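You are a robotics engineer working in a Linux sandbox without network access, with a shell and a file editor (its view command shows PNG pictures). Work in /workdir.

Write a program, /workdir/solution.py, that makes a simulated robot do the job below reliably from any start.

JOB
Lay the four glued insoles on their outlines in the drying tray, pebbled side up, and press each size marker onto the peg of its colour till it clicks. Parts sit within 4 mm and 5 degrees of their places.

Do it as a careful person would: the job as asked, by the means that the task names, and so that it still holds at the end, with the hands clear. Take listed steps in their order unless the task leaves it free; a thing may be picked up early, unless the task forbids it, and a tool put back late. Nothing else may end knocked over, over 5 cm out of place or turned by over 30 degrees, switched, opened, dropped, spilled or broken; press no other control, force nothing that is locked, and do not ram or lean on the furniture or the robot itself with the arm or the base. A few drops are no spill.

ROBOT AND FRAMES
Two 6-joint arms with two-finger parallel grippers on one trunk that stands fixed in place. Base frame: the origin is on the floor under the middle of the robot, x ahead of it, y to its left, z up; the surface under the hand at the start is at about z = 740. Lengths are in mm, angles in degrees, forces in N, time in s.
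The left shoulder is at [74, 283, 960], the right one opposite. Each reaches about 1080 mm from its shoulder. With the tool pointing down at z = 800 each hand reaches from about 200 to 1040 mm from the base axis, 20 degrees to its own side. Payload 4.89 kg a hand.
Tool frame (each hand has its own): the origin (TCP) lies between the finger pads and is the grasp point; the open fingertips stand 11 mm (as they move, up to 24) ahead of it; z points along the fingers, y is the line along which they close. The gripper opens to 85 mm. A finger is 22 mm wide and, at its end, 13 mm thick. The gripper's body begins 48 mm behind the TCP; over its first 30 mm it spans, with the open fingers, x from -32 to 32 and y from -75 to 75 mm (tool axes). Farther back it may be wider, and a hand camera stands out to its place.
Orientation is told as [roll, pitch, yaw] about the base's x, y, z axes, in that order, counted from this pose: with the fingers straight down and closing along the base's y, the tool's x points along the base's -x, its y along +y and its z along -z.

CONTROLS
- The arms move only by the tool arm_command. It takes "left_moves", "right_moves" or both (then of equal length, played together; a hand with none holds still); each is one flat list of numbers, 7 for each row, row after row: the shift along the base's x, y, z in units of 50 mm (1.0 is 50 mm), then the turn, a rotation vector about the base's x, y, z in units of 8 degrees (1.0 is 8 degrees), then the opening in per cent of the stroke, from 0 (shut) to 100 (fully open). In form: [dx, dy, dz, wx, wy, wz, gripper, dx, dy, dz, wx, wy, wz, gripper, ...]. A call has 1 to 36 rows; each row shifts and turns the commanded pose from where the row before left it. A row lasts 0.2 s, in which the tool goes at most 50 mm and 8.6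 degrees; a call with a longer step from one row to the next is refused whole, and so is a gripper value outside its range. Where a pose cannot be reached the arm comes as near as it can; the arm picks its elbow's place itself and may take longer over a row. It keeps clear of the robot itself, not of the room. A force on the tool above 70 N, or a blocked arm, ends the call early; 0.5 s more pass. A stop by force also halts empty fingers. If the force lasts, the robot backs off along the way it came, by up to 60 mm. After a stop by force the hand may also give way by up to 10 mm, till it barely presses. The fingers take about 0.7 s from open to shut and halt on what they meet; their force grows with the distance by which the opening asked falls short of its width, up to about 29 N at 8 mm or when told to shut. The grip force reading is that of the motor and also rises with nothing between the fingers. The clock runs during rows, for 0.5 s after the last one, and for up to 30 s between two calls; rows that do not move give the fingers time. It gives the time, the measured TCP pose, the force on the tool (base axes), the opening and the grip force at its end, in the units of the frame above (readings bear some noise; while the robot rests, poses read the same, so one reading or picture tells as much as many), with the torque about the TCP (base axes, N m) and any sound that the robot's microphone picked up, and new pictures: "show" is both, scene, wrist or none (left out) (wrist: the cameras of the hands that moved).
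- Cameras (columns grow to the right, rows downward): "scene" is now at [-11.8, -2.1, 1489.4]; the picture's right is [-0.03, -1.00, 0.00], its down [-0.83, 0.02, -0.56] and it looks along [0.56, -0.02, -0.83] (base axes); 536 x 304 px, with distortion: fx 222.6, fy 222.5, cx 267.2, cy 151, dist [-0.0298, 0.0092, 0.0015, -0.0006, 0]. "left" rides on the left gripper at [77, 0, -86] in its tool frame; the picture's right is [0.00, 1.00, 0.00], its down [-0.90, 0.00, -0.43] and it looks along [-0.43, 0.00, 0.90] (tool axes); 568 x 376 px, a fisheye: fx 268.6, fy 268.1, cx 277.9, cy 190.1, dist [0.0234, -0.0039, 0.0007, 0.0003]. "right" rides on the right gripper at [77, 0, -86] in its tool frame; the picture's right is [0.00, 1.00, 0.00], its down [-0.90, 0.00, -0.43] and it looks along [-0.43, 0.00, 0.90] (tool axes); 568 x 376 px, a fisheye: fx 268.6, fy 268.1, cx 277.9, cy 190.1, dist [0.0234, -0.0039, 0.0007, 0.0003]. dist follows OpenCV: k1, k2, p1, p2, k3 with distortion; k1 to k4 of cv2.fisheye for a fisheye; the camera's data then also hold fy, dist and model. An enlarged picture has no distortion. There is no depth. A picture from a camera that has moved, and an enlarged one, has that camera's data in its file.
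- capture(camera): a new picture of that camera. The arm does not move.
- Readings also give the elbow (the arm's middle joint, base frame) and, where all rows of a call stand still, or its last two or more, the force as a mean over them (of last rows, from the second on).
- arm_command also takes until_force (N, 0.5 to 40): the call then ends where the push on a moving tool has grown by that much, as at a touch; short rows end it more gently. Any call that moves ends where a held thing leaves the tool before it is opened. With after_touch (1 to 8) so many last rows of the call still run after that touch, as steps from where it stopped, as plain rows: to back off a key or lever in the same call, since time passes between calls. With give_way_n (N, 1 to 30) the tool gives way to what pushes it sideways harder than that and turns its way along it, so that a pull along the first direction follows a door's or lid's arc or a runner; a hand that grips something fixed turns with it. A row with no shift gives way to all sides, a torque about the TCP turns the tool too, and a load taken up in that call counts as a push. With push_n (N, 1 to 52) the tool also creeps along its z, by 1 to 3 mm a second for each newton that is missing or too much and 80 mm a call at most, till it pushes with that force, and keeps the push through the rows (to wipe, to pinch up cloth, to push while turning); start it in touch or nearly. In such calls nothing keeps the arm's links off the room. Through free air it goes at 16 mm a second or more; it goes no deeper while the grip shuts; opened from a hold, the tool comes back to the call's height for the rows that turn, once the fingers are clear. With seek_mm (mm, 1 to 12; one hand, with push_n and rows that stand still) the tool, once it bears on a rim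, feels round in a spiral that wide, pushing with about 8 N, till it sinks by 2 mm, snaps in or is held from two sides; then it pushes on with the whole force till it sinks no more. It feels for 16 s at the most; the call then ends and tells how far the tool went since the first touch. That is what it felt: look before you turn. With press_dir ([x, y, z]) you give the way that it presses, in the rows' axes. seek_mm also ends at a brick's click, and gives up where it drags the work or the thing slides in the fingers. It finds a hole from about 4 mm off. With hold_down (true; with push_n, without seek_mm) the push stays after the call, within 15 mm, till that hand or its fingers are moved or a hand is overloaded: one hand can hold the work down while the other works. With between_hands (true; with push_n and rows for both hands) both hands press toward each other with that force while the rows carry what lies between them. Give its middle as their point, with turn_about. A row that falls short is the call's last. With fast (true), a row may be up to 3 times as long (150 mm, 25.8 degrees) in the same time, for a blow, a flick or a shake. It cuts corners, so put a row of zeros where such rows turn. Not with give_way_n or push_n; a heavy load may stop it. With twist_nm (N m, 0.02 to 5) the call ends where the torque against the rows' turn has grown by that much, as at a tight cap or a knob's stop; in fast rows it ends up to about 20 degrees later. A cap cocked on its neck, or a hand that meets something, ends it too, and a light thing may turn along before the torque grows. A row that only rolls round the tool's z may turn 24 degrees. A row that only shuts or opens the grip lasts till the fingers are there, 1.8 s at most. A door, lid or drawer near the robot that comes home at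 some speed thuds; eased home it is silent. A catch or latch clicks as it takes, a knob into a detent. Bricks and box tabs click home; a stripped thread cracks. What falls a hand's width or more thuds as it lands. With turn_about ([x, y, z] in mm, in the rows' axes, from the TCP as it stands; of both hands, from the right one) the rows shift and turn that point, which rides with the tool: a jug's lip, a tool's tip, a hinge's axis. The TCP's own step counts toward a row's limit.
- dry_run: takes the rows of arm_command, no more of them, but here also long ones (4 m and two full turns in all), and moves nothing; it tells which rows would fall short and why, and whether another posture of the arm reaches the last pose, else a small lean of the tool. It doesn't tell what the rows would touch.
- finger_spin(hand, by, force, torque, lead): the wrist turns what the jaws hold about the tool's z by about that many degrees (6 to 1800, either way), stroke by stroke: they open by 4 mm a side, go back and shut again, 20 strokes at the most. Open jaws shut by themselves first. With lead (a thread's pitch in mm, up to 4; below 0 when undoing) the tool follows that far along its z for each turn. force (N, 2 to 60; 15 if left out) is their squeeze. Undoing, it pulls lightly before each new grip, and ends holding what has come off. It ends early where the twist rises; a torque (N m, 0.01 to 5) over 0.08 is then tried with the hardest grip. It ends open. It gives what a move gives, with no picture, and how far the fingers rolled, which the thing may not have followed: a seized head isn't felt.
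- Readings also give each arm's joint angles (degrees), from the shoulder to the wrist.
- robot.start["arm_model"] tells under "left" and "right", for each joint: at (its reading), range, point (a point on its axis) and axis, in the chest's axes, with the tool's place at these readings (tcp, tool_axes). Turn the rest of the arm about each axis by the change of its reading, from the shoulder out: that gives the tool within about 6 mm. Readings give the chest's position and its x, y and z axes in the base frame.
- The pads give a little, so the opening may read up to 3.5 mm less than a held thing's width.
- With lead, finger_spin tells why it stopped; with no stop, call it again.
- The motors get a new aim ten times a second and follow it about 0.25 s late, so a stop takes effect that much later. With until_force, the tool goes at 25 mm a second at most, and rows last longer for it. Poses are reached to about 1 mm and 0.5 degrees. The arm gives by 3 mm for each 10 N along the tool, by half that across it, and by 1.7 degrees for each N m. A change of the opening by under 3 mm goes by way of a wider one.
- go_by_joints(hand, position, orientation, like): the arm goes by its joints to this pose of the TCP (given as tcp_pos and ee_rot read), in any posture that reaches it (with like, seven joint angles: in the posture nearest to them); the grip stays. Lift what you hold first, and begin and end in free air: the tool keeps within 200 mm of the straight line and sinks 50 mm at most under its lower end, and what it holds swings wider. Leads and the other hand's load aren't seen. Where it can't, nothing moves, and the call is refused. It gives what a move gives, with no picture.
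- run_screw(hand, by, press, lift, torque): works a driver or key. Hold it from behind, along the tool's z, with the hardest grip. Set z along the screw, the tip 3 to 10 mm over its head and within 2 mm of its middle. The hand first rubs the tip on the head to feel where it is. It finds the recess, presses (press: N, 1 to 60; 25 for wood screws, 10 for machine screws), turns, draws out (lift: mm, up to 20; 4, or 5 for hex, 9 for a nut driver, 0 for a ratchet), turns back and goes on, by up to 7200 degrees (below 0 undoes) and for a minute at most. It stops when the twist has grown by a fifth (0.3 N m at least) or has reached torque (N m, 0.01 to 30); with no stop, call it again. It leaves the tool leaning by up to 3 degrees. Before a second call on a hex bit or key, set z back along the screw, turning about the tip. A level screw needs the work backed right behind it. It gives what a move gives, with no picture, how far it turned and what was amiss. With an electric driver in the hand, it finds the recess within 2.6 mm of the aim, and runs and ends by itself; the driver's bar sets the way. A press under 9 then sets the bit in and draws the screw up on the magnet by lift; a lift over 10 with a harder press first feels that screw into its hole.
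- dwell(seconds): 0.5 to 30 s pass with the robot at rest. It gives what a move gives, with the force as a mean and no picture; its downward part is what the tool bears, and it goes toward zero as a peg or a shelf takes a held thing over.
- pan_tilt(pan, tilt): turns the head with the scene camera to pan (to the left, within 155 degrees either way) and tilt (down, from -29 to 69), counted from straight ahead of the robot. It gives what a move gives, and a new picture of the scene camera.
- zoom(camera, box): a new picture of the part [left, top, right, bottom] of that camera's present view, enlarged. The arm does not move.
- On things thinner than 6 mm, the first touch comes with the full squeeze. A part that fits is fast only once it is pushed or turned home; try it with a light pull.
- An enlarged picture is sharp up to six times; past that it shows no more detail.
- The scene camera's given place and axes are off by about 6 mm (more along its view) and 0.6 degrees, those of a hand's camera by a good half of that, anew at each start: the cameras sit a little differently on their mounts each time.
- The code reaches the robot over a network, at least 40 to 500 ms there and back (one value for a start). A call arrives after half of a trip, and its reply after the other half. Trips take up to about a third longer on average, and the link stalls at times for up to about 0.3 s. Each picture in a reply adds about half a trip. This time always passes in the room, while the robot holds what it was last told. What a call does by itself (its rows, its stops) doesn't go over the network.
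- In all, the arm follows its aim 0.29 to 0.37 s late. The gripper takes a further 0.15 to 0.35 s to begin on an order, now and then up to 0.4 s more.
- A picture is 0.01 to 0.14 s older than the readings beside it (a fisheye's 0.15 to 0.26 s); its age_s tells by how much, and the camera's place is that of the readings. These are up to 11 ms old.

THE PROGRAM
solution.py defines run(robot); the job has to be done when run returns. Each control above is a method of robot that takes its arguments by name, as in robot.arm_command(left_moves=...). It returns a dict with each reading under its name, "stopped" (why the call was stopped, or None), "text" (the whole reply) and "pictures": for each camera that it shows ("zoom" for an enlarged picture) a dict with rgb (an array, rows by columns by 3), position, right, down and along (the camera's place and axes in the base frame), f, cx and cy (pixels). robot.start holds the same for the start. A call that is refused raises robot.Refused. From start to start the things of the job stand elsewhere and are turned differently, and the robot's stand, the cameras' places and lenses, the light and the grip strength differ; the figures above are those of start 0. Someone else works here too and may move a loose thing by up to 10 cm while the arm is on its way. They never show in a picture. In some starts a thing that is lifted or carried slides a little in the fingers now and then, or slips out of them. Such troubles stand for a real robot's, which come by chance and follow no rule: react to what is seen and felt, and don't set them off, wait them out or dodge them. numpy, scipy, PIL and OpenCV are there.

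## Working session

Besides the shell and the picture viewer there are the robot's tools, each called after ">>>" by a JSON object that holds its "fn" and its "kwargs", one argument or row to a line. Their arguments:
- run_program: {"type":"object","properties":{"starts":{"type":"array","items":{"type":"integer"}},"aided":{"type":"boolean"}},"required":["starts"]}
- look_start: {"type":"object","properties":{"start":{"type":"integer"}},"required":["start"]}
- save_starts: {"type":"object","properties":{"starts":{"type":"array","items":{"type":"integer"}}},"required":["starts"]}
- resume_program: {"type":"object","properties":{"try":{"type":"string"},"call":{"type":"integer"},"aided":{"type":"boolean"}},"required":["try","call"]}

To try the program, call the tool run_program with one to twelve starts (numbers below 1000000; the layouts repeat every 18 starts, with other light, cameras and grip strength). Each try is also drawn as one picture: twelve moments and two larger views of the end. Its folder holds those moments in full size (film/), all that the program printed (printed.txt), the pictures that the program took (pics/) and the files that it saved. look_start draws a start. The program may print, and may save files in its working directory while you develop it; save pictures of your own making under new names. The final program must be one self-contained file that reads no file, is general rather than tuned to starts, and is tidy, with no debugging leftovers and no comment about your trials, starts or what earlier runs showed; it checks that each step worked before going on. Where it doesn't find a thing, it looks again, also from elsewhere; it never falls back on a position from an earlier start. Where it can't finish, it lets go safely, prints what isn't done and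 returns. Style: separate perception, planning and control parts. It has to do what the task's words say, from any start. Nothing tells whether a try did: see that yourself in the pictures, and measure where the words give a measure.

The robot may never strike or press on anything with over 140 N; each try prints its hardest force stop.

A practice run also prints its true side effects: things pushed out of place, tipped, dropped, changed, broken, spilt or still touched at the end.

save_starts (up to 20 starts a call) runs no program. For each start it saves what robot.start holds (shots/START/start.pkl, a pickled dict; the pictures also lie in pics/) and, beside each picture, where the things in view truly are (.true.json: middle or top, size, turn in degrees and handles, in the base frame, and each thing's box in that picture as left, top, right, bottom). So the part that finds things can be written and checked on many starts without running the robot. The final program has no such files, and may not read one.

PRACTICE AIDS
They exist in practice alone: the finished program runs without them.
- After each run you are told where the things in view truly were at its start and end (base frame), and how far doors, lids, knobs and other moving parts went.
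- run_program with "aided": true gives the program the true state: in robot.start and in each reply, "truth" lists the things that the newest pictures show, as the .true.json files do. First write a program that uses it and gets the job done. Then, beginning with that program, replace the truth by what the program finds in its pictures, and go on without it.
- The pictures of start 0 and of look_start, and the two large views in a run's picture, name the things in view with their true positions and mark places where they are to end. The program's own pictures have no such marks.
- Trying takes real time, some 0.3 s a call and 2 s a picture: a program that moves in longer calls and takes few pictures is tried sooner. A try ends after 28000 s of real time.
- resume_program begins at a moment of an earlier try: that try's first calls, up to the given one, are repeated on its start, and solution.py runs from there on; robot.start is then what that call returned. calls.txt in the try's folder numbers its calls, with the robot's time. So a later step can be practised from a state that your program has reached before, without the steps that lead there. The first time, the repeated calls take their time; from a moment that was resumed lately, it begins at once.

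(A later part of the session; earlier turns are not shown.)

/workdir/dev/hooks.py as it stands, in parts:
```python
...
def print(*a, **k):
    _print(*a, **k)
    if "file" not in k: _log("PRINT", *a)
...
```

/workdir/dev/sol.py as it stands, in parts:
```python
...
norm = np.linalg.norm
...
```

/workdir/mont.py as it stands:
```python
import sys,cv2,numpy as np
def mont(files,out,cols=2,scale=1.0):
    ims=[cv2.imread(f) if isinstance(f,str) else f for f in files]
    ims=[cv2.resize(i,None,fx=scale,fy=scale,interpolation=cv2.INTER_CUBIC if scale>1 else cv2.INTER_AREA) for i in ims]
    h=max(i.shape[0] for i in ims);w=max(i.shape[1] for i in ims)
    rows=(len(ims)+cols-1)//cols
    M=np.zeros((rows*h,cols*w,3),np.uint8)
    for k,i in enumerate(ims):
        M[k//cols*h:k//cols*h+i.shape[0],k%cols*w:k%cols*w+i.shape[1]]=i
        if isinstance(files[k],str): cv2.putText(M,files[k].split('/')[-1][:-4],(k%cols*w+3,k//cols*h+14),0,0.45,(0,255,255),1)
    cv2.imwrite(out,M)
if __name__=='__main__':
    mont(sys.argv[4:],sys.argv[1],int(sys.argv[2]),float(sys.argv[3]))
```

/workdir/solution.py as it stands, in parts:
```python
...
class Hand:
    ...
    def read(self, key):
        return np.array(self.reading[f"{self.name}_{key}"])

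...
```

>>> {"fn": "run_program", "kwargs": {
  "starts": [369,370,371,372,373,374,375,376,377]
}}

```text
start 369: the program ran to its end; ended at 592 s after 308 calls; force stops 0; side effects: none; picture: runs/033_start369/film.png
truly, at the start (base frame, mm): drying tray middle [617.0, -346.0, 753.0], turned -90.0 degrees; small left insole middle [627.0, 134.0, 764.0], turned -92.0 degrees; small right insole middle [635.0, -70.0, 764.0], turned -91.0 degrees; large left insole middle [631.0, 32.0, 764.0], turned -88.0 degrees; large right insole middle [631.0, 240.0, 764.0], turned -89.0 degrees; size marker middle [445.0, 264.0, 751.0], turned -114.0 degrees; size marker middle [486.0, 130.0, 759.0], turned -38.0 degrees; insole board middle [615.0, 85.0, 750.0], turned -90.0 degrees; sample label middle [783.0, 455.0, 815.0], turned -90.0 degrees; green-banded insole pair middle [588.0, 470.0, 749.0], turned 178.0 degrees; orange-banded insole pair middle [682.0, 470.0, 749.0], turned -178.0 degrees; yellow-banded insole pair middle [494.0, 470.0, 749.0], turned -177.0 degrees; label feeder middle [821.0, 455.0, 777.0], turned -90.0 degrees
truly, at the end (base frame, mm): drying tray middle [616.0, -346.0, 753.0], turned -90.0 degrees; small left insole middle [613.0, -198.0, 757.0], turned -89.0 degrees; small right insole middle [613.0, -286.0, 757.0], turned -90.0 degrees; large left insole middle [631.0, -391.0, 757.0], turned -90.0 degrees; large right insole middle [630.0, -492.0, 757.0], turned -90.0 degrees; size marker middle [491.0, -243.0, 763.0], turned -113.0 degrees; size marker middle [492.0, -442.0, 763.0], turned -35.0 degrees; sample box right front ear middle [498.0, 747.0, 741.0], turned to -0.0 degrees (shut 90.0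, open 0.0); yellow-banded insole pair middle [494.0, 470.0, 749.0], turned -177.0 degrees; sample box right inner wall middle [589.0, 653.0, 741.0], turned to 0.0 degrees (shut 90.0, open 0.0); sample box right wall top middle [589.0, 692.0, 741.0], turned to 0.0 degrees (shut 90.0, open 0.0); yellow duster middle [601.0, -724.0, 754.0]; sample box right outer wall middle [589.0, 732.0, 741.0], turned to -0.0 degrees (shut 90.0, open 0.0); green-banded insole pair middle [588.0, 470.0, 749.0], turned 178.0 degrees; sample box front wall middle [496.0, 885.0, 741.0], turned to -0.0 degrees (shut 90.0, open 0.0); sample box right back ear middle [681.0, 747.0, 741.0], turned to 0.0 degrees (shut 90.0, open 0.0)
truly, parts that move: sample box right front ear turns from 90 (shut) to 0 (open) degrees: -0 at the start, -0 to -0 on the way, -0 at the end; sample box right inner wall turns from 90 (shut) to 0 (open) degrees: 0 at the start, 0 to 0 on the way, 0 at the end; sample box right wall top turns from 90 (shut) to 0 (open) degrees: 0 at the start, 0 to 0 on the way, 0 at the end; sample box right outer wall turns from 90 (shut) to 0 (open) degrees: -0 at the start, -0 to -0 on the way, -0 at the end; sample box front wall turns from 90 (shut) to 0 (open) degrees: -0 at the start, -0 to -0 on the way, -0 at the end; sample box right back ear turns from 90 (shut) to 0 (open) degrees: 0 at the start, 0 to 0 on the way, 0 at the end
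large right insole: a move was cut short: stopped in row 12 (right hand): the held thing left the tool; the commanded pose is now the measured one
large right insole: a move was cut short: stopped in row 17 (right hand): the held thing left the tool; the commanded pose is now the measured one
red marker: it is not seen from two sides
All insoles and markers are in their places.

start 370: the program ran to its end; ended at 493 s after 261 calls; force stops 0; side effects: none; picture: runs/033_start370/film.png
truly, at the start (base frame, mm): drying tray middle [515.0, -355.0, 753.0], turned -90.0 degrees; small left insole middle [546.0, 132.0, 764.0], turned -90.0 degrees; small right insole middle [559.0, -72.0, 764.0], turned -89.0 degrees; large left insole middle [553.0, 30.0, 764.0], turned -87.0 degrees; large right insole middle [547.0, 238.0, 764.0], turned -87.0 degrees; size marker middle [344.0, -10.0, 751.0], turned -130.0 degrees; size marker middle [391.0, 257.0, 759.0], turned 70.0 degrees; insole board middle [535.0, 83.0, 750.0], turned -88.0 degrees; sample label middle [683.0, 455.0, 815.0], turned -90.0 degrees; label feeder middle [721.0, 454.0, 777.0], turned -90.0 degrees; orange-banded insole pair middle [582.0, 469.0, 749.0], turned -178.0 degrees; drying tray leaflet middle [871.0, -156.0, 873.0], turned -87.0 degrees; green-banded insole pair middle [488.0, 470.0, 749.0], turned 178.0 degrees; green buffing cloth middle [665.0, -732.0, 762.0]; yellow duster middle [500.0, -724.0, 754.0]
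truly, at the end (base frame, mm): drying tray middle [515.0, -355.0, 753.0], turned -90.0 degrees; small left insole middle [512.0, -207.0, 757.0], turned -90.0 degrees; small right insole middle [511.0, -296.0, 757.0], turned -90.0 degrees; large left insole middle [528.0, -400.0, 757.0], turned -90.0 degrees; large right insole middle [529.0, -500.0, 757.0], turned -90.0 degrees; size marker middle [390.0, -251.0, 763.0], turned -130.0 degrees; size marker middle [390.0, -450.0, 763.0], turned 70.0 degrees; sample box right inner wall middle [490.0, 653.0, 741.0], turned to 0.0 degrees (shut 90.0, open 0.0); yellow duster middle [500.0, -724.0, 754.0]; sample box right wall top middle [490.0, 692.0, 741.0], turned to 0.0 degrees (shut 90.0, open 0.0); sample box right outer wall middle [490.0, 732.0, 741.0], turned to -0.0 degrees (shut 90.0, open 0.0); sample box right front ear middle [398.0, 747.0, 741.0], turned to -0.0 degrees (shut 90.0, open 0.0); yellow-banded insole pair middle [394.0, 469.0, 749.0], turned -177.0 degrees; green-banded insole pair middle [488.0, 470.0, 749.0], turned 178.0 degrees; sample box right back ear middle [581.0, 747.0, 741.0], turned to 0.0 degrees (shut 90.0, open 0.0); orange-banded insole pair middle [582.0, 469.0, 749.0], turned -178.0 degrees
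truly, parts that move: sample box right inner wall turns from 90 (shut) to 0 (open) degrees: 0 at the start, 0 to 0 on the way, 0 at the end; sample box right wall top turns from 90 (shut) to 0 (open) degrees: 0 at the start, 0 to 0 on the way, 0 at the end; sample box right outer wall turns from 90 (shut) to 0 (open) degrees: -0 at the start, -0 to -0 on the way, -0 at the end; sample box right front ear turns from 90 (shut) to 0 (open) degrees: -0 at the start, -0 to -0 on the way, -0 at the end; sample box right back ear turns from 90 (shut) to 0 (open) degrees: 0 at the start, 0 to 0 on the way, 0 at the end
All insoles and markers are in their places.

start 371: the program ran to its end; ended at 647 s after 320 calls; force stops 0; side effects: none; picture: runs/033_start371/film.png
truly, at the start (base frame, mm): drying tray middle [515.0, -205.0, 753.0], turned -90.0 degrees; small left insole middle [527.0, 284.0, 764.0], turned -92.0 degrees; small right insole middle [535.0, 80.0, 764.0], turned -91.0 degrees; large left insole middle [531.0, 182.0, 764.0], turned -89.0 degrees; large right insole middle [531.0, 390.0, 764.0], turned -89.0 degrees; size marker middle [355.0, 376.0, 752.0], turned -89.0 degrees; size marker middle [342.0, 223.0, 751.0], turned -118.0 degrees; sample label middle [683.0, 605.0, 815.0], turned -90.0 degrees; drying tray leaflet middle [822.0, 1.0, 873.0], turned -77.0 degrees; label feeder middle [721.0, 604.0, 777.0], turned -90.0 degrees; insole board middle [515.0, 235.0, 750.0], turned -90.0 degrees; orange-banded insole pair middle [582.0, 619.0, 749.0], turned -178.0 degrees; green-banded insole pair middle [488.0, 620.0, 749.0], turned 178.0 degrees; yellow-banded insole pair middle [394.0, 619.0, 749.0], turned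 -177.0 degrees
truly, at the end (base frame, mm): drying tray middle [515.0, -205.0, 753.0], turned -90.0 degrees; small left insole middle [512.0, -56.0, 757.0], turned -90.0 degrees; small right insole middle [512.0, -146.0, 757.0], turned -90.0 degrees; large left insole middle [529.0, -250.0, 757.0], turned -90.0 degrees; large right insole middle [527.0, -350.0, 757.0], turned -90.0 degrees; size marker middle [390.0, -101.0, 763.0], turned -174.0 degrees; size marker middle [390.0, -300.0, 763.0], turned -117.0 degrees; yellow-banded insole pair middle [394.0, 619.0, 749.0], turned -177.0 degrees; green-banded insole pair middle [488.0, 620.0, 749.0], turned 178.0 degrees; yellow duster middle [500.0, -574.0, 754.0]; orange-banded insole pair middle [582.0, 619.0, 749.0], turned -178.0 degrees; sample label middle [683.0, 605.0, 815.0], turned -90.0 degrees; sample box right inner wall middle [490.0, 803.0, 741.0], turned to 0.0 degrees (shut 90.0, open 0.0); green buffing cloth middle [665.0, -582.0, 762.0]; try-on sock middle [549.0, -805.0, 743.0]; label feeder middle [721.0, 604.0, 777.0], turned -90.0 degrees
truly, parts that move: sample box right inner wall turns from 90 (shut) to 0 (open) degrees: 0 at the start, 0 to 0 on the way, 0 at the end; sample box right wall top turns from 90 (shut) to 0 (open) degrees: 0 at the start, 0 to 0 on the way, 0 at the end; sample box right outer wall turns from 90 (shut) to 0 (open) degrees: -0 at the start, -0 to -0 on the way, -0 at the end
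All insoles and markers are in their places.

start 372: the program ran to its end; ended at 485 s after 270 calls; force stops 0; side effects: none; picture: runs/033_start372/film.png
truly, at the start (base frame, mm): drying tray middle [595.0, -246.0, 753.0], turned -90.0 degrees; small left insole middle [577.0, 234.0, 764.0], turned -92.0 degrees; small right insole middle [585.0, 30.0, 764.0], turned -91.0 degrees; large left insole middle [581.0, 132.0, 764.0], turned -88.0 degrees; large right insole middle [581.0, 340.0, 764.0], turned -89.0 degrees; size marker middle [401.0, 144.0, 751.0], turned 134.0 degrees; size marker middle [428.0, 38.0, 759.0], turned -167.0 degrees; insole board middle [565.0, 185.0, 750.0], turned -90.0 degrees; sample label middle [733.0, 555.0, 815.0], turned -90.0 degrees
truly, at the end (base frame, mm): drying tray middle [595.0, -246.0, 753.0], turned -90.0 degrees; small left insole middle [592.0, -97.0, 757.0], turned -91.0 degrees; small right insole middle [592.0, -187.0, 757.0], turned -90.0 degrees; large left insole middle [608.0, -291.0, 757.0], turned -90.0 degrees; large right insole middle [608.0, -391.0, 757.0], turned -90.0 degrees; size marker middle [470.0, -141.0, 763.0], turned 135.0 degrees; size marker middle [470.0, -341.0, 763.0], turned -166.0 degrees; yellow-banded insole pair middle [444.0, 569.0, 749.0], turned -177.0 degrees; yellow duster middle [550.0, -624.0, 754.0]; green-banded insole pair middle [538.0, 570.0, 749.0], turned 178.0 degrees; sample box right inner wall middle [540.0, 753.0, 741.0], turned to 0.0 degrees (shut 90.0, open 0.0); sample box right wall top middle [540.0, 792.0, 741.0], turned to 0.0 degrees (shut 90.0, open 0.0); orange-banded insole pair middle [632.0, 569.0, 749.0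], turned -178.0 degrees; sample box right front ear middle [448.0, 847.0, 741.0], turned to -0.0 degrees (shut 90.0, open 0.0); sample box right outer wall middle [540.0, 832.0, 741.0], turned to -0.0 degrees (shut 90.0, open 0.0); sample label middle [733.0, 555.0, 815.0], turned -90.0 degrees
truly, parts that move: sample box right inner wall turns from 90 (shut) to 0 (open) degrees: 0 at the start, 0 to 0 on the way, 0 at the end; sample box right wall top turns from 90 (shut) to 0 (open) degrees: 0 at the start, 0 to 0 on the way, 0 at the end; sample box right front ear turns from 90 (shut) to 0 (open) degrees: -0 at the start, -0 to -0 on the way, -0 at the end; sample box right outer wall turns from 90 (shut) to 0 (open) degrees: -0 at the start, -0 to -0 on the way, -0 at the end
red marker: it is not seen where it was
All insoles and markers are in their places.

start 373: the program ran to its end; ended at 466 s after 257 calls; force stops 0; side effects: none; picture: runs/033_start373/film.png
truly, at the start (base frame, mm): drying tray middle [565.0, -255.0, 753.0], turned -90.0 degrees; small left insole middle [577.0, 234.0, 764.0], turned -92.0 degrees; small right insole middle [585.0, 30.0, 764.0], turned -91.0 degrees; large left insole middle [581.0, 132.0, 764.0], turned -88.0 degrees; large right insole middle [581.0, 340.0, 764.0], turned -89.0 degrees; size marker middle [438.0, 38.0, 759.0], turned -168.0 degrees; size marker middle [393.0, 117.0, 751.0], turned 59.0 degrees; sample label middle [733.0, 555.0, 815.0], turned -90.0 degrees; green buffing cloth middle [715.0, -632.0, 762.0]; insole board middle [565.0, 185.0, 750.0], turned -90.0 degrees; yellow duster middle [551.0, -624.0, 754.0]; label feeder middle [771.0, 555.0,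 777.0], turned -90.0 degrees; drying tray leaflet middle [879.0, -44.0, 873.0], turned -98.0 degrees; orange-banded insole pair middle [632.0, 570.0, 749.0], turned -178.0 degrees; green-banded insole pair middle [538.0, 570.0, 749.0], turned 178.0 degrees
truly, at the end (base frame, mm): drying tray middle [565.0, -255.0, 753.0], turned -90.0 degrees; small left insole middle [561.0, -105.0, 757.0], turned -90.0 degrees; small right insole middle [562.0, -195.0, 757.0], turned -90.0 degrees; large left insole middle [578.0, -300.0, 757.0], turned -90.0 degrees; large right insole middle [578.0, -401.0, 757.0], turned -90.0 degrees; size marker middle [439.0, -151.0, 763.0], turned 163.0 degrees; size marker middle [440.0, -350.0, 763.0], turned 59.0 degrees; yellow-banded insole pair middle [444.0, 570.0, 749.0], turned -177.0 degrees; yellow duster middle [551.0, -624.0, 754.0]; green-banded insole pair middle [538.0, 570.0, 749.0], turned 178.0 degrees; sample box right inner wall middle [539.0, 753.0, 741.0], turned to 0.0 degrees (shut 90.0, open 0.0); sample box right wall top middle [539.0, 792.0, 741.0], turned to 0.0 degrees (shut 90.0, open 0.0); orange-banded insole pair middle [632.0, 570.0, 749.0], turned -178.0 degrees; sample box right front ear middle [448.0, 847.0, 741.0], turned to -0.0 degrees (shut 90.0, open 0.0); sample box right outer wall middle [539.0, 832.0, 741.0], turned to -0.0 degrees (shut 90.0, open 0.0); sample label middle [733.0, 555.0, 815.0], turned -90.0 degrees
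truly, parts that move: sample box right inner wall turns from 90 (shut) to 0 (open) degrees: 0 at the start, 0 to 0 on the way, 0 at the end; sample box right wall top turns from 90 (shut) to 0 (open) degrees: 0 at the start, 0 to 0 on the way, 0 at the end; sample box right front ear turns from 90 (shut) to 0 (open) degrees: -0 at the start, -0 to -0 on the way, -0 at the end; sample box right outer wall turns from 90 (shut) to 0 (open) degrees: -0 at the start, -0 to -0 on the way, -0 at the end
small right insole: a move was cut short: stopped in row 9 (right hand): the held thing left the tool; the commanded pose is now the measured one
All insoles and markers are in their places.

start 374: the program ran to its end; ended at 666 s after 334 calls; force stops 0; side effects: none; picture: runs/033_start374/film.png
truly, at the start (base frame, mm): drying tray middle [531.0, -457.0, 753.0], turned 93.0 degrees; small left insole middle [527.0, 84.0, 764.0], turned -92.0 degrees; small right insole middle [535.0, -120.0, 764.0], turned -91.0 degrees; large left insole middle [531.0, -18.0, 764.0], turned -89.0 degrees; large right insole middle [531.0, 190.0, 764.0], turned -89.0 degrees; size marker middle [419.0, -196.0, 751.0], turned 15.0 degrees; size marker middle [357.0, 133.0, 755.0], turned 45.0 degrees; insole board middle [515.0, 35.0, 750.0], turned -90.0 degrees; drying tray leaflet middle [832.0, -219.0, 873.0], turned -94.0 degrees
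truly, at the end (base frame, mm): drying tray middle [531.0, -457.0, 753.0], turned 93.0 degrees; small left insole middle [541.0, -605.0, 757.0], turned 93.0 degrees; small right insole middle [537.0, -516.0, 757.0], turned 93.0 degrees; large left insole middle [516.0, -413.0, 757.0], turned 93.0 degrees; large right insole middle [510.0, -312.0, 757.0], turned 93.0 degrees; size marker middle [661.0, -554.0, 763.0], turned 16.0 degrees; size marker middle [651.0, -355.0, 763.0], turned 44.0 degrees; sample box right wall top middle [490.0, 642.0, 741.0], turned to 0.0 degrees (shut 90.0, open 0.0); sample box right inner wall middle [490.0, 603.0, 741.0], turned to 0.0 degrees (shut 90.0, open 0.0); sample box right front ear middle [398.0, 697.0, 741.0], turned to -0.0 degrees (shut 90.0, open 0.0); sample box right outer wall middle [490.0, 682.0, 741.0], turned to -0.0 degrees (shut 90.0, open 0.0); yellow duster middle [500.0, -774.0, 754.0]; sample box right back ear middle [581.0, 697.0, 741.0], turned to 0.0 degrees (shut 90.0, open 0.0); yellow-banded insole pair middle [394.0, 419.0, 749.0], turned -177.0 degrees; sample box front wall middle [397.0, 835.0, 741.0], turned to -0.0 degrees (shut 90.0, open 0.0); green-banded insole pair middle [488.0, 420.0, 749.0], turned 178.0 degrees
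truly, parts that move: sample box right wall top turns from 90 (shut) to 0 (open) degrees: 0 at the start, 0 to 0 on the way, 0 at the end; sample box right inner wall turns from 90 (shut) to 0 (open) degrees: 0 at the start, 0 to 0 on the way, 0 at the end; sample box right front ear turns from 90 (shut) to 0 (open) degrees: -0 at the start, -0 to -0 on the way, -0 at the end; sample box right outer wall turns from 90 (shut) to 0 (open) degrees: -0 at the start, -0 to -0 on the way, -0 at the end; sample box right back ear turns from 90 (shut) to 0 (open) degrees: 0 at the start, 0 to 0 on the way, 0 at the end; sample box front wall turns from 90 (shut) to 0 (open) degrees: -0 at the start, -0 to -0 on the way, -0 at the end
large right insole: a move was cut short: stopped in row 17 (right hand): the held thing left the tool; the commanded pose is now the measured one
yellow marker: it is not seen where it was
All insoles and markers are in their places.

start 375: the program ran to its end; ended at 532 s after 271 calls; force stops 0; side effects: none; picture: runs/033_start375/film.png
truly, at the start (base frame, mm): drying tray middle [574.0, -347.0, 753.0], turned 90.0 degrees; small left insole middle [591.0, 149.0, 764.0], turned -91.0 degrees; small right insole middle [602.0, -55.0, 764.0], turned -90.0 degrees; large left insole middle [596.0, 47.0, 764.0], turned -88.0 degrees; large right insole middle [594.0, 255.0, 764.0], turned -88.0 degrees; size marker middle [455.0, -79.0, 759.0], turned -146.0 degrees; size marker middle [408.0, 252.0, 751.0], turned 27.0 degrees; insole board middle [580.0, 100.0, 750.0], turned -89.0 degrees; sample label middle [733.0, 505.0, 815.0], turned -90.0 degrees; orange-banded insole pair middle [632.0, 520.0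, 749.0], turned -178.0 degrees; green-banded insole pair middle [538.0, 520.0, 749.0], turned 178.0 degrees; label feeder middle [771.0, 505.0, 777.0], turned -90.0 degrees; yellow duster middle [551.0, -674.0, 754.0]; yellow-banded insole pair middle [444.0, 520.0, 749.0], turned -177.0 degrees
truly, at the end (base frame, mm): drying tray middle [574.0, -347.0, 753.0], turned 90.0 degrees; small left insole middle [578.0, -496.0, 757.0], turned 90.0 degrees; small right insole middle [576.0, -407.0, 757.0], turned 90.0 degrees; large left insole middle [561.0, -302.0, 757.0], turned 91.0 degrees; large right insole middle [559.0, -201.0, 757.0], turned 90.0 degrees; size marker middle [700.0, -451.0, 763.0], turned -144.0 degrees; size marker middle [699.0, -251.0, 763.0], turned 27.0 degrees; yellow-banded insole pair middle [444.0, 520.0, 749.0], turned -177.0 degrees; yellow duster middle [551.0, -674.0, 754.0]; sample box right inner wall middle [539.0, 703.0, 741.0], turned to 0.0 degrees (shut 90.0, open 0.0); green-banded insole pair middle [538.0, 520.0, 749.0], turned 178.0 degrees; sample box right wall top middle [539.0, 742.0, 741.0], turned to 0.0 degrees (shut 90.0, open 0.0); sample box right front ear middle [448.0, 797.0, 741.0], turned to -0.0 degrees (shut 90.0, open 0.0); sample box right outer wall middle [539.0, 782.0, 741.0], turned to -0.0 degrees (shut 90.0, open 0.0); orange-banded insole pair middle [632.0, 520.0, 749.0], turned -178.0 degrees; sample label middle [733.0, 505.0, 815.0], turned -90.0 degrees
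truly, parts that move: sample box right inner wall turns from 90 (shut) to 0 (open) degrees: 0 at the start, 0 to 0 on the way, 0 at the end; sample box right wall top turns from 90 (shut) to 0 (open) degrees: 0 at the start, 0 to 0 on the way, 0 at the end; sample box right front ear turns from 90 (shut) to 0 (open) degrees: -0 at the start, -0 to -0 on the way, -0 at the end; sample box right outer wall turns from 90 (shut) to 0 (open) degrees: -0 at the start, -0 to -0 on the way, -0 at the end
red marker: it is not seen where it was
All insoles and markers are in their places.

start 376: the program ran to its end; ended at 574 s after 277 calls; force stops 0; side effects: none; picture: runs/033_start376/film.png
truly, at the start (base frame, mm): drying tray middle [436.0, -352.0, 753.0], turned -87.0 degrees; small left insole middle [427.0, 134.0, 764.0], turned -92.0 degrees; small right insole middle [435.0, -70.0, 764.0], turned -91.0 degrees; large left insole middle [431.0, 32.0, 764.0], turned -88.0 degrees; large right insole middle [431.0, 240.0, 764.0], turned -89.0 degrees; size marker middle [241.0, -73.0, 751.0], turned -157.0 degrees; size marker middle [260.0, 123.0, 755.0], turned 90.0 degrees; drying tray leaflet middle [771.0, -161.0, 873.0], turned -90.0 degrees; insole board middle [415.0, 85.0, 750.0], turned -90.0 degrees; sample label middle [583.0, 455.0, 815.0], turned -90.0 degrees; label feeder middle [621.0, 455.0, 777.0], turned -90.0 degrees; green buffing cloth middle [565.0, -732.0, 762.0]; orange-banded insole pair middle [482.0, 470.0, 749.0], turned -178.0 degrees
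truly, at the end (base frame, mm): drying tray middle [436.0, -352.0, 753.0], turned -87.0 degrees; small left insole middle [425.0, -204.0, 757.0], turned -87.0 degrees; small right insole middle [431.0, -293.0, 757.0], turned -88.0 degrees; large left insole middle [452.0, -396.0, 757.0], turned -87.0 degrees; large right insole middle [457.0, -496.0, 757.0], turned -88.0 degrees; size marker middle [306.0, -254.0, 763.0], turned -154.0 degrees; size marker middle [316.0, -453.0, 763.0], turned 92.0 degrees; yellow duster middle [401.0, -724.0, 754.0]; sample box right inner wall middle [389.0, 653.0, 741.0], turned to 0.0 degrees (shut 90.0, open 0.0); sample box right wall top middle [389.0, 692.0, 741.0], turned to 0.0 degrees (shut 90.0, open 0.0); sample box right outer wall middle [389.0, 732.0, 741.0], turned to -0.0 degrees (shut 90.0, open 0.0); sample label middle [583.0, 455.0, 815.0], turned -90.0 degrees; green buffing cloth middle [565.0, -732.0, 762.0]; sample box right back ear middle [481.0, 747.0, 741.0], turned to 0.0 degrees (shut 90.0, open 0.0); green-banded insole pair middle [388.0, 470.0, 749.0], turned 178.0 degrees; orange-banded insole pair middle [482.0, 470.0, 749.0], turned -178.0 degrees
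truly, parts that move: sample box right inner wall turns from 90 (shut) to 0 (open) degrees: 0 at the start, 0 to 0 on the way, 0 at the end; sample box right wall top turns from 90 (shut) to 0 (open) degrees: 0 at the start, 0 to 0 on the way, 0 at the end; sample box right outer wall turns from 90 (shut) to 0 (open) degrees: -0 at the start, -0 to -0 on the way, -0 at the end; sample box right back ear turns from 90 (shut) to 0 (open) degrees: 0 at the start, 0 to 0 on the way, 0 at the end; sample box right front ear turns from 90 (shut) to 0 (open) degrees: -0 at the start, -0 to -0 on the way, -0 at the end; sample box right lid wing turns from 90 (shut) to 0 (open) degrees: 0 at the start, 0 to 0 on the way, 0 at the end
All insoles and markers are in their places.

start 377: the program ran to its end; ended at 473 s after 238 calls; force stops 0; side effects: none; picture: runs/033_start377/film.png
truly, at the start (base frame, mm): drying tray middle [454.0, -252.0, 753.0], turned -87.0 degrees; small left insole middle [477.0, 234.0, 764.0], turned -92.0 degrees; small right insole middle [485.0, 30.0, 764.0], turned -91.0 degrees; large left insole middle [481.0, 132.0, 764.0], turned -88.0 degrees; large right insole middle [481.0, 340.0, 764.0], turned -89.0 degrees; size marker middle [297.0, 148.0, 751.0], turned 142.0 degrees; size marker middle [289.0, 206.0, 751.0], turned 39.0 degrees; insole board middle [465.0, 185.0, 750.0], turned -90.0 degrees; drying tray leaflet middle [800.0, -36.0, 873.0], turned -96.0 degrees; green buffing cloth middle [615.0, -632.0, 762.0]
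truly, at the end (base frame, mm): drying tray middle [454.0, -252.0, 753.0], turned -87.0 degrees; small left insole middle [444.0, -105.0, 757.0], turned -87.0 degrees; small right insole middle [449.0, -193.0, 757.0], turned -87.0 degrees; large left insole middle [469.0, -296.0, 757.0], turned -87.0 degrees; large right insole middle [474.0, -397.0, 757.0], turned -87.0 degrees; size marker middle [324.0, -154.0, 763.0], turned 145.0 degrees; size marker middle [333.0, -353.0, 763.0], turned 41.0 degrees; yellow duster middle [451.0, -624.0, 754.0]; green-banded insole pair middle [438.0, 570.0, 749.0], turned 178.0 degrees; yellow-banded insole pair middle [344.0, 570.0, 749.0], turned -177.0 degrees; sample label middle [633.0, 555.0, 815.0], turned -90.0 degrees; orange-banded insole pair middle [532.0, 570.0, 749.0], turned -178.0 degrees; sample box right inner wall middle [439.0, 753.0, 741.0], turned to 0.0 degrees (shut 90.0, open 0.0); green buffing cloth middle [615.0, -632.0, 762.0]; sample box right wall top middle [439.0, 792.0, 741.0], turned to 0.0 degrees (shut 90.0, open 0.0); sample box right outer wall middle [439.0, 832.0, 741.0], turned to -0.0 degrees (shut 90.0, open 0.0)
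truly, parts that move: sample box right inner wall turns from 90 (shut) to 0 (open) degrees: 0 at the start, 0 to 0 on the way, 0 at the end; sample box right wall top turns from 90 (shut) to 0 (open) degrees: 0 at the start, 0 to 0 on the way, 0 at the end; sample box right outer wall turns from 90 (shut) to 0 (open) degrees: -0 at the start, -0 to -0 on the way, -0 at the end; sample box right front ear turns from 90 (shut) to 0 (open) degrees: -0 at the start, -0 to -0 on the way, -0 at the end
All insoles and markers are in their places.
```

```bash
cd /workdir/dev; cat > t_final.py <<'E'
import numpy as np
R={ # tray x y yaw | SL | SR | LL | LR | marker y | marker r
176:"531 -457 93 541 -606 93 537 -516 94 516 -412 93 511 -311 93 661 -554 651 -355",
254:"587 -344 -90 584 -196 -89 584 -285 -90 600 -389 -90 601 -490 -90 461 -240 462 -440",
203:"541 -251 -88 534 -102 -88 537 -192 -89 556 -296 -88 558 -397 -88 413 -151 419 -350",
239:"541 -251 -88 534 -103 -88 537 -191 -89 556 -297 -88 559 -397 -88 413 -151 419 -350",
231:"574 -348 90 578 -497 90 578 -408 90 561 -303 90 561 -202 90 699 -452 699 -252",
253:"574 -305 -90 571 -156 -90 571 -246 -90 588 -351 -90 587 -450 -90 449 -202 449 -401",
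360:"538 -197 -89 534 -49 -89 534 -137 -89 552 -242 -90 554 -343 -89 412 -95 415 -294",
361:"574 -305 -90 570 -157 -90 571 -246 -90 587 -350 -90 588 -451 -90 449 -201 449 -401",
362:"586 -344 -90 584 -196 -89 584 -285 -91 600 -390 -90 599 -489 -90 461 -240 461 -440",
363:"468 -348 -90 466 -199 -90 466 -289 -90 482 -393 -90 481 -494 -90 344 -244 343 -443",
364:"411 -258 -90 409 -109 -90 409 -198 -91 424 -303 -90 424 -404 -90 287 -154 286 -353",
365:"550 -285 -94 555 -134 -93 551 -224 -94 561 -330 -94 553 -432 -94 433 -172 419 -371",
366:"592 -256 -90 590 -107 -91 589 -197 -90 605 -301 -91 604 -402 -90 467 -151 466 -351",
367:"500 -253 -88 492 -104 -88 495 -193 -88 515 -297 -88 518 -397 -88 371 -153 379 -353",
368:"523 -339 -98 539 -190 -97 528 -279 -98 529 -386 -98 516 -485 -98 413 -219 386 -416",
369:"616 -346 -90 613 -198 -89 613 -286 -90 631 -391 -90 630 -492 -90 491 -243 492 -442",
370:"515 -355 -90 512 -207 -90 511 -296 -90 528 -400 -90 529 -500 -90 390 -251 390 -450",
371:"515 -205 -90 512 -56 -90 512 -146 -90 529 -250 -90 527 -350 -90 390 -101 390 -300",
372:"595 -246 -90 592 -97 -91 592 -187 -90 608 -291 -90 608 -391 -90 470 -141 470 -341",
373:"565 -255 -90 561 -105 -90 562 -195 -90 578 -300 -90 578 -401 -90 439 -151 440 -350",
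374:"531 -457 93 541 -605 93 537 -516 93 516 -413 93 510 -312 93 661 -554 651 -355",
375:"574 -347 90 578 -496 90 576 -407 90 561 -302 91 559 -201 90 700 -451 699 -251",
376:"436 -352 -87 425 -204 -87 431 -293 -88 452 -396 -87 457 -496 -88 306 -254 316 -453",
377:"454 -252 -87 444 -105 -87 449 -193 -87 469 -296 -87 474 -397 -87 324 -154 333 -353"}
S=np.array([(-149.2,-3),(-58.8,-3),(44.9,13),(146.1,13),(-104.1,-125),(95.5,-125)])
for s,t in R.items():
    v=np.array(t.split(),float); a=np.radians(v[2]); M=np.array([[np.cos(a),-np.sin(a)],[np.sin(a),np.cos(a)]])
    P=np.vstack([v[3:15].reshape(4,3)[:,:2],v[15:].reshape(2,2)])
    e=np.linalg.norm((P-v[:2])@M-S,axis=1)
    print(s,e.round(1),np.abs(v[5:15:3]-v[2]).max())
E
python3 t_final.py; cd ../runs; for r in 032_start368 033_start369 033_start372 033_start374 033_start375; do echo == $r; grep -ci "snap\|click" $r/calls.txt; done; head -c 1200 033_start372/calls.txt
```

```text
176 [0.8 0.4 0.9 1.  0.5 0.2] 1.0
254 [1.2 0.2 0.1 1.  1.  0.5] 1.0
203 [1.2 1.1 0.7 1.2 0.6 0.9] 1.0
239 [1.6 1.7 1.6 0.5 0.6 0.9] 1.0
231 [1.  1.6 0.1 0.1 0.1 0.5] 0.0
253 [0.2 0.2 1.5 1.1 1.1 0.5] 0.0
360 [2.  1.3 0.4 0.5 0.8 0.7] 1.0
361 [1.6 0.2 0.1 1.  0.1 0.5] 0.0
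362 [1.6 1.  1.5 1.1 0.1 0.5] 1.0
363 [1.  1.  1.  0.1 1.  0.5] 0.0
364 [1.  1.6 0.1 0.1 1.  0.5] 1.0
365 [3.1 2.1 1.4 0.4 0.6 0.7] 1.0
366 [1.  0.2 0.1 1.  0.9 1.1] 1.0
367 [0.2 1.3 0.6 1.6 0.6 0.6] 0.0
368 [2.  1.4 1.  0.7 0.9 0.2] 1.0
369 [1.2 1.2 2.  1.  1.1 1.1] 1.0
370 [1.2 1.  0.1 1.5 0.1 0.5] 0.0
371 [0.2 0.2 1.  1.5 0.1 0.5] 0.0
372 [0.2 0.2 0.1 1.1 0.9 0.5] 1.0
373 [1.3 1.2 0.1 0.1 1.  0.5] 0.0
374 [1.2 0.4 0.4 0.4 0.5 0.2] 0.0
375 [1.  1.6 0.1 2.  1.  0.5] 1.0
376 [0.9 1.2 0.7 1.3 0.6 0.9] 1.0
377 [2.  1.2 0.4 0.7 0.6 1.5] 0.0
== 032_start368
0
== 033_start369
0
== 033_start372
0
== 033_start374
0
== 033_start375
0
1 4.8 s arm_command
2 9.2 s arm_command
3 10.2 s pan_tilt
4 12.9 s zoom
5 17.1 s zoom
6 21.5 s dry_run
7 26.4 s arm_command
8 31.4 s arm_command
9 31.5 s capture
10 33.0 s dry_run
11 37.7 s arm_command
12 37.8 s capture
13 38.9 s dry_run
14 44.2 s arm_command
15 44.4 s capture
16 45.2 s dry_run
17 52.6 s arm_command
18 52.7 s capture
19 53.8 s dry_run
20 58.1 s arm_command
21 58.2 s capture
22 59.4 s dry_run
23 64.4 s arm_command
24 64.5 s capture
25 65.4 s dry_run
26 68.8 s arm_command
27 68.8 s capture
28 69.4 s dry_run
29 71.8 s arm_command
30 71.9 s capture
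31 73.0 s dry_run
32 74.4 s arm_command
33 76.3 s arm_command
34 78.3 s arm_command
35 78.4 s capture
36 80.7 s arm_command
37 83.0 s arm_command
38 85.5 s arm_command
39 89.7 s arm_command
40 89.7 s capture
41 92.8 s arm_command
42 92.9 s capture
43 96.3 s arm_command
44 97.9 s arm_command
45 101.4 s arm_command
46 101.5 s dry_run
47 103.5 s arm_command
48 103.5 s capture
49 104.7 s dry_run
50 107.0 s arm_command
51 107.1 s capture
52 107.8 s dry_run
53 111.8 s arm_command
54 111.8 s capture
55 113.4 s dry_run
56 115.6 s arm_command
57 115.7 s capture
58 116.3 s dry_run
59 118.7 s arm_command
60 118.8 s capture
61 119.9 s d
```

View /workdir/runs/033_start369/film.png

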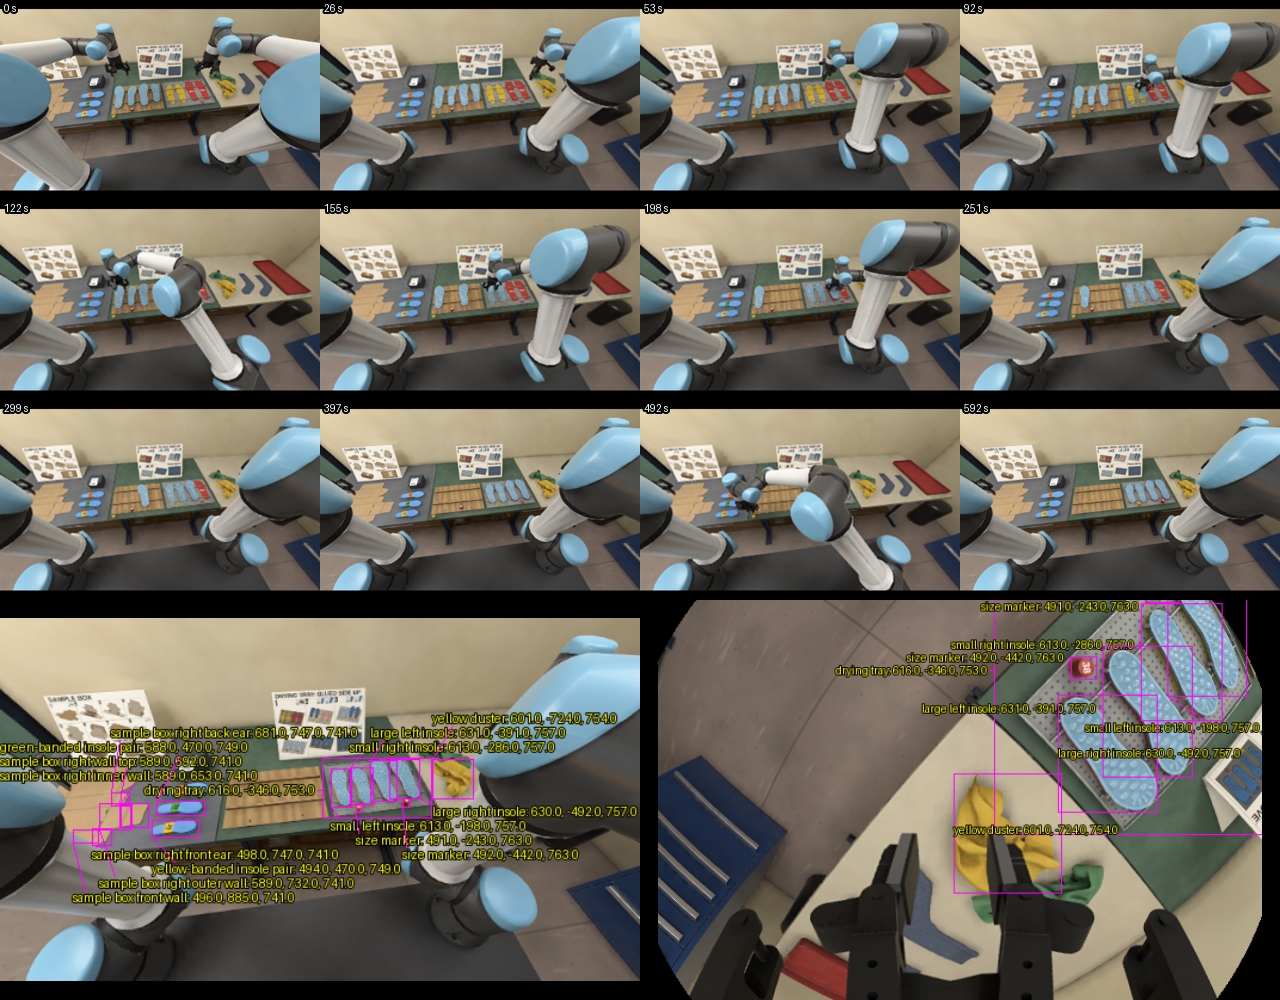

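```bash
cd /workdir/runs; for r in 033_start369 033_start372 033_start374 033_start375 032_start368; do echo == $r; grep -n pan_tilt $r/calls.txt | tr '\n' ';'; echo; done; ls 033_start372/pics | grep zoom.png | tr '\n' ' '; grep -n "def mont" -A8 ../dev/lv.py
```

```text
== 033_start369
3:3 10.1 s pan_tilt;130:130 252.2 s pan_tilt;153:153 300.4 s pan_tilt;200:200 397.0 s pan_tilt;
== 033_start372
3:3 10.2 s pan_tilt;163:163 303.9 s pan_tilt;
== 033_start374
3:3 10.6 s pan_tilt;142:142 305.3 s pan_tilt;201:201 424.1 s pan_tilt;
== 033_start375
3:3 10.0 s pan_tilt;199:199 414.2 s pan_tilt;
== 032_start368
3:3 10.2 s pan_tilt;93:93 185.6 s pan_tilt;
005_zoom.png 006_zoom.png 178_zoom.png 182_zoom.png 186_zoom.png 192_zoom.png 197_zoom.png 207_zoom.png 210_zoom.png 215_zoom.png 220_zoom.png 227_zoom.png 239_zoom.png 245_zoom.png 248_zoom.png 253_zoom.png 258_zoom.png 265_zoom.png 277_zoom.png 306_zoom.png 310_zoom.png 
```

```bash
cd /workdir/runs; python3 - <<'E'
import cv2,glob,json,numpy as np,re
for r,c in (('033_start369',200),('033_start372',163),('033_start374',201),('033_start375',199),('032_start368',93)):
    L=[l.split() for l in open(r+'/calls.txt')]
    pics=[l for l in L if l[-1] in('capture','zoom','pan_tilt')]
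    files=sorted(glob.glob(r+'/pics/*.png'))
    files=[f for f in files if not f.split('/')[-1].startswith('000')]
    print(r,len(pics),len(files))
    k=[i for i,l in enumerate(pics) if int(l[0])==c][0]
    print([ (pics[i][0],pics[i][1],files[i].split('/')[-1]) for i in range(k-6,k+6)])
E
```

```text
033_start369 90 90
[('182', '356.6', '217_right.png'), ('185', '360.6', '220_right.png'), ('188', '367.3', '223_right.png'), ('191', '370.0', '226_zoom.png'), ('194', '376.3', '230_zoom.png'), ('198', '388.2', '234_zoom.png'), ('200', '397.0', '236_scene.png'), ('201', '398.7', '237_zoom.png'), ('204', '404.0', '240_right.png'), ('207', '410.6', '243_right.png'), ('210', '412.8', '246_zoom.png'), ('213', '418.9', '250_zoom.png')]
033_start372 80 80
[('142', '259.5', '172_right.png'), ('145', '264.4', '175_right.png'), ('148', '266.5', '178_zoom.png'), ('151', '272.5', '182_zoom.png'), ('155', '284.1', '186_zoom.png'), ('160', '293.3', '192_zoom.png'), ('163', '303.9', '196_scene.png'), ('164', '306.6', '197_zoom.png'), ('167', '312.1', '200_right.png'), ('170', '319.9', '203_right.png'), ('173', '322.2', '207_zoom.png'), ('176', '328.2', '210_zoom.png')]
033_start374 93 93
[('179', '376.0', '214_right.png'), ('182', '378.7', '218_right.png'), ('185', '381.9', '221_zoom.png'), ('188', '387.9', '224_zoom.png'), ('192', '399.4', '229_zoom.png'), ('198', '413.8', '235_zoom.png'), ('201', '424.1', '239_scene.png'), ('202', '426.9', '240_zoom.png'), ('205', '430.9', '243_right.png'), ('208', '436.8', '246_right.png'), ('211', '439.0', '249_zoom.png'), ('214', '445.0', '252_zoom.png')]
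033_start375 77 77
[('177', '364.8', '211_zoom.png'), ('180', '372.2', '214_right.png'), ('183', '374.3', '217_zoom.png'), ('186', '380.1', '221_zoom.png'), ('190', '391.6', '225_zoom.png'), ('195', '400.2', '231_zoom.png'), ('199', '414.2', '235_scene.png'), ('200', '416.2', '236_zoom.png'), ('203', '420.8', '239_right.png'), ('206', '427.9', '242_right.png'), ('209', '430.0', '245_zoom.png'), ('212', '435.9', '248_zoom.png')]
032_start368 82 82
[('65', '133.9', '083_right.png'), ('71', '145.1', '090_right.png'), ('74', '149.2', '094_right.png'), ('77', '152.5', '097_right.png'), ('80', '155.7', '101_right.png'), ('85', '162.4', '106_right.png'), ('93', '185.6', '116_scene.png'), ('94', '188.7', '117_zoom.png'), ('95', '191.3', '118_zoom.png'), ('98', '196.8', '122_right.png'), ('101', '201.6', '125_right.png'), ('104', '205.8', '128_right.png')]
```

```bash
cd /workdir/runs; python3 - <<'E'
import cv2,numpy as np
rows=[('033_start369',['223_right','226_zoom','230_zoom','234_zoom','243_right']),
('033_start372',['175_right','182_zoom','186_zoom','192_zoom','203_right']),
('033_start374',['218_right','224_zoom','229_zoom','235_zoom','246_right']),
('033_start375',['214_right','221_zoom','225_zoom','231_zoom','242_right']),
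('032_start368',['101_right','106_right','117_zoom','122_right','125_right'])]
out=[]
for r,ns in rows:
    ims=[]
    for n in ns:
        im=cv2.imread(f'{r}/pics/{n}.png'); h=220; im=cv2.resize(im,(int(im.shape[1]*h/im.shape[0]),h),interpolation=cv2.INTER_AREA)
        cv2.putText(im,r[-3:]+' '+n,(3,14),0,0.45,(0,255,255),1); ims.append(im)
    row=np.hstack(ims); out.append(row)
W=max(o.shape[1] for o in out)
cv2.imwrite('/workdir/pics/retries.png',np.vstack([np.pad(o,((0,0),(0,W-o.shape[1]),(0,0))) for o in out]))
E
```

```text
(no output)
```

View /workdir/pics/retries.png

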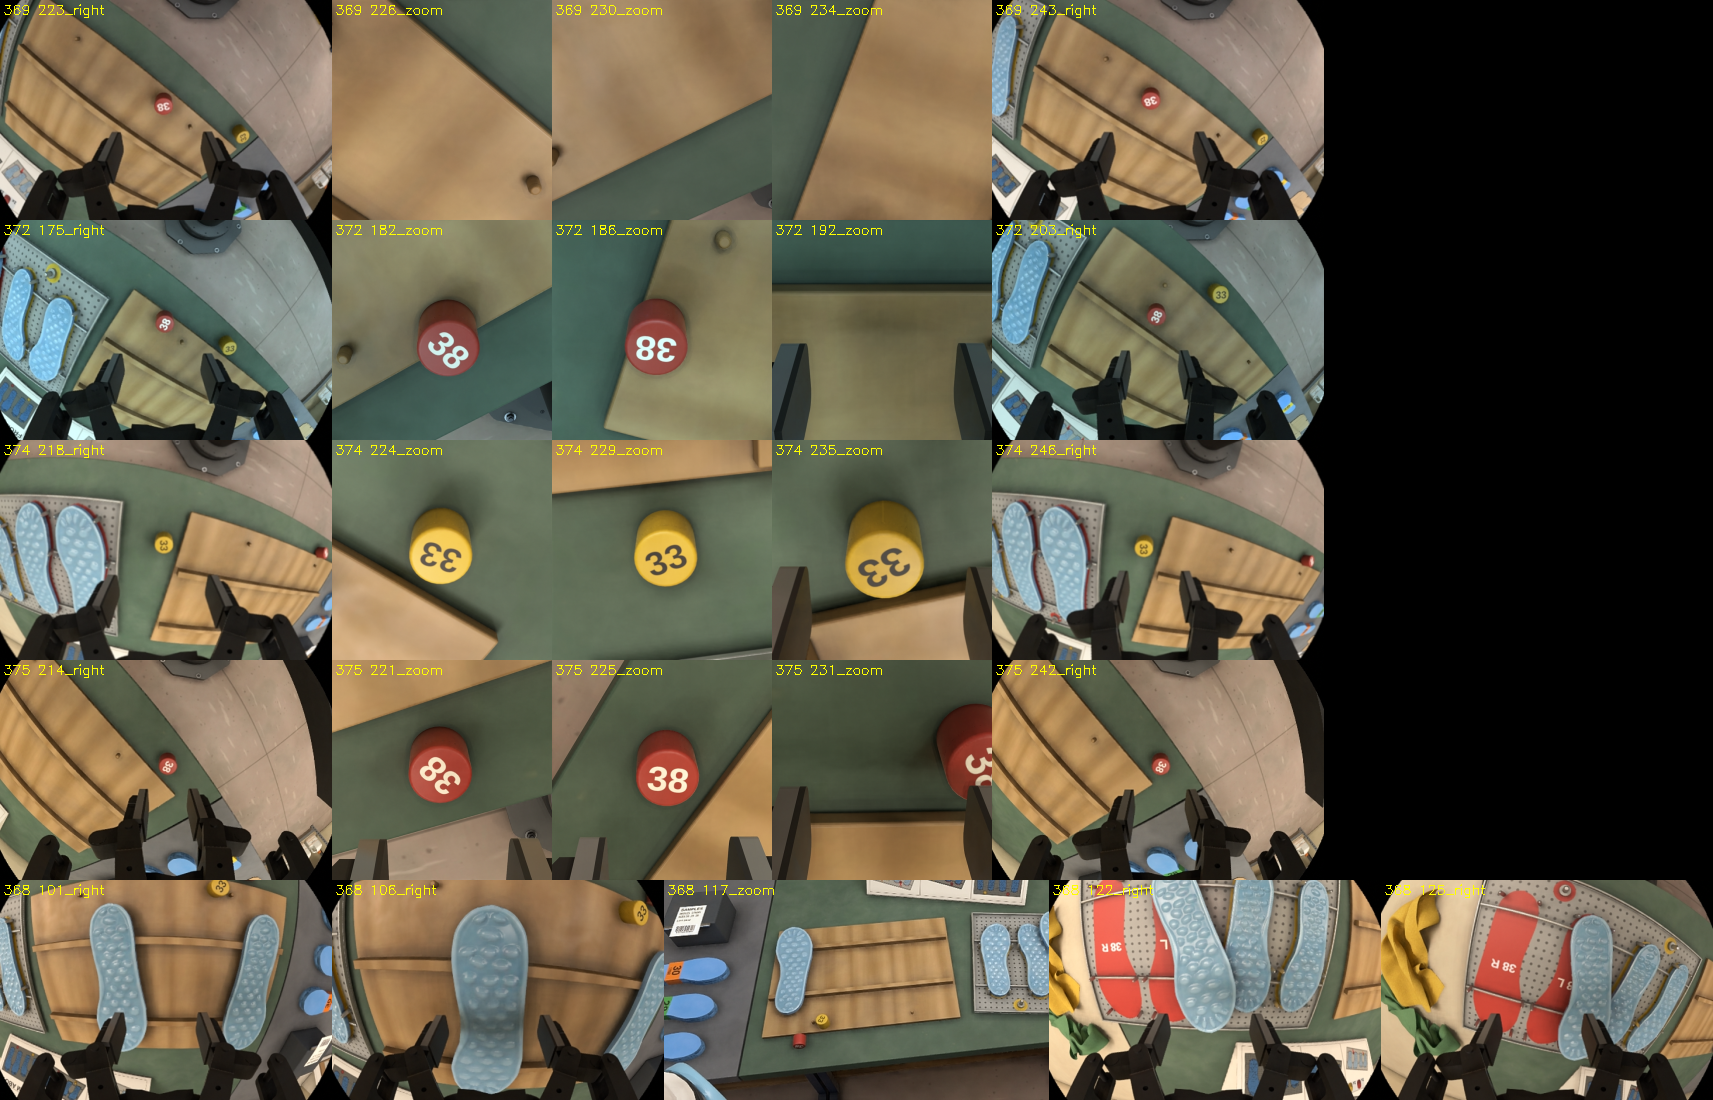

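```bash
cd /workdir; cmp solution.py runs/033_start377/solution.py && cmp solution.py runs/031_start176/solution.py && echo same; awk 'length>120' solution.py | wc -l; grep -n "open(\|pickle\|truth\|imwrite\|TODO\|debug" solution.py; python3 - <<'E'
import ast,re,collections
src=open('/workdir/solution.py').read(); t=ast.parse(src)
words=collections.Counter(re.findall(r'[A-Za-z_]\w*',src))
names=set()
for n in ast.walk(t):
    if isinstance(n,(ast.FunctionDef,ast.ClassDef)): names.add(n.name)
    elif isinstance(n,ast.Name) and isinstance(n.ctx,ast.Store): names.add(n.id)
    elif isinstance(n,ast.Attribute) and isinstance(n.ctx,ast.Store): names.add(n.attr)
    elif isinstance(n,ast.alias): names.add(n.asname or n.name)
print('unused:',[n for n in names if words[n]<2])
E
cat runs/03[123]_*/printed.txt | sort | uniq -c | sort -rn | cut -c1-140
```

```text
same
0
unused: ['run']
     24 All insoles and markers are in their places.
      2 small right insole: a move was cut short: stopped in row 9 (right hand): the held thing left the tool; the commanded pose is now the
      2 red marker: it is not seen where it was
      2 large right insole: a move was cut short: stopped in row 17 (right hand): the held thing left the tool; the commanded pose is now th
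      1 yellow marker: it is not seen where it was
      1 small left insole: a move was cut short: stopped in row 26 (right hand): the held thing left the tool; the commanded pose is now the
      1 red marker: it is not seen from two sides
      1 large right insole: a move was cut short: stopped in row 12 (right hand): the held thing left the tool; the commanded pose is now th
      1 large left insole: it is not held in the fingers
      1 large left insole: a move was cut short: stopped in row 9 (right hand): the held thing left the tool; the commanded pose is now the 
```

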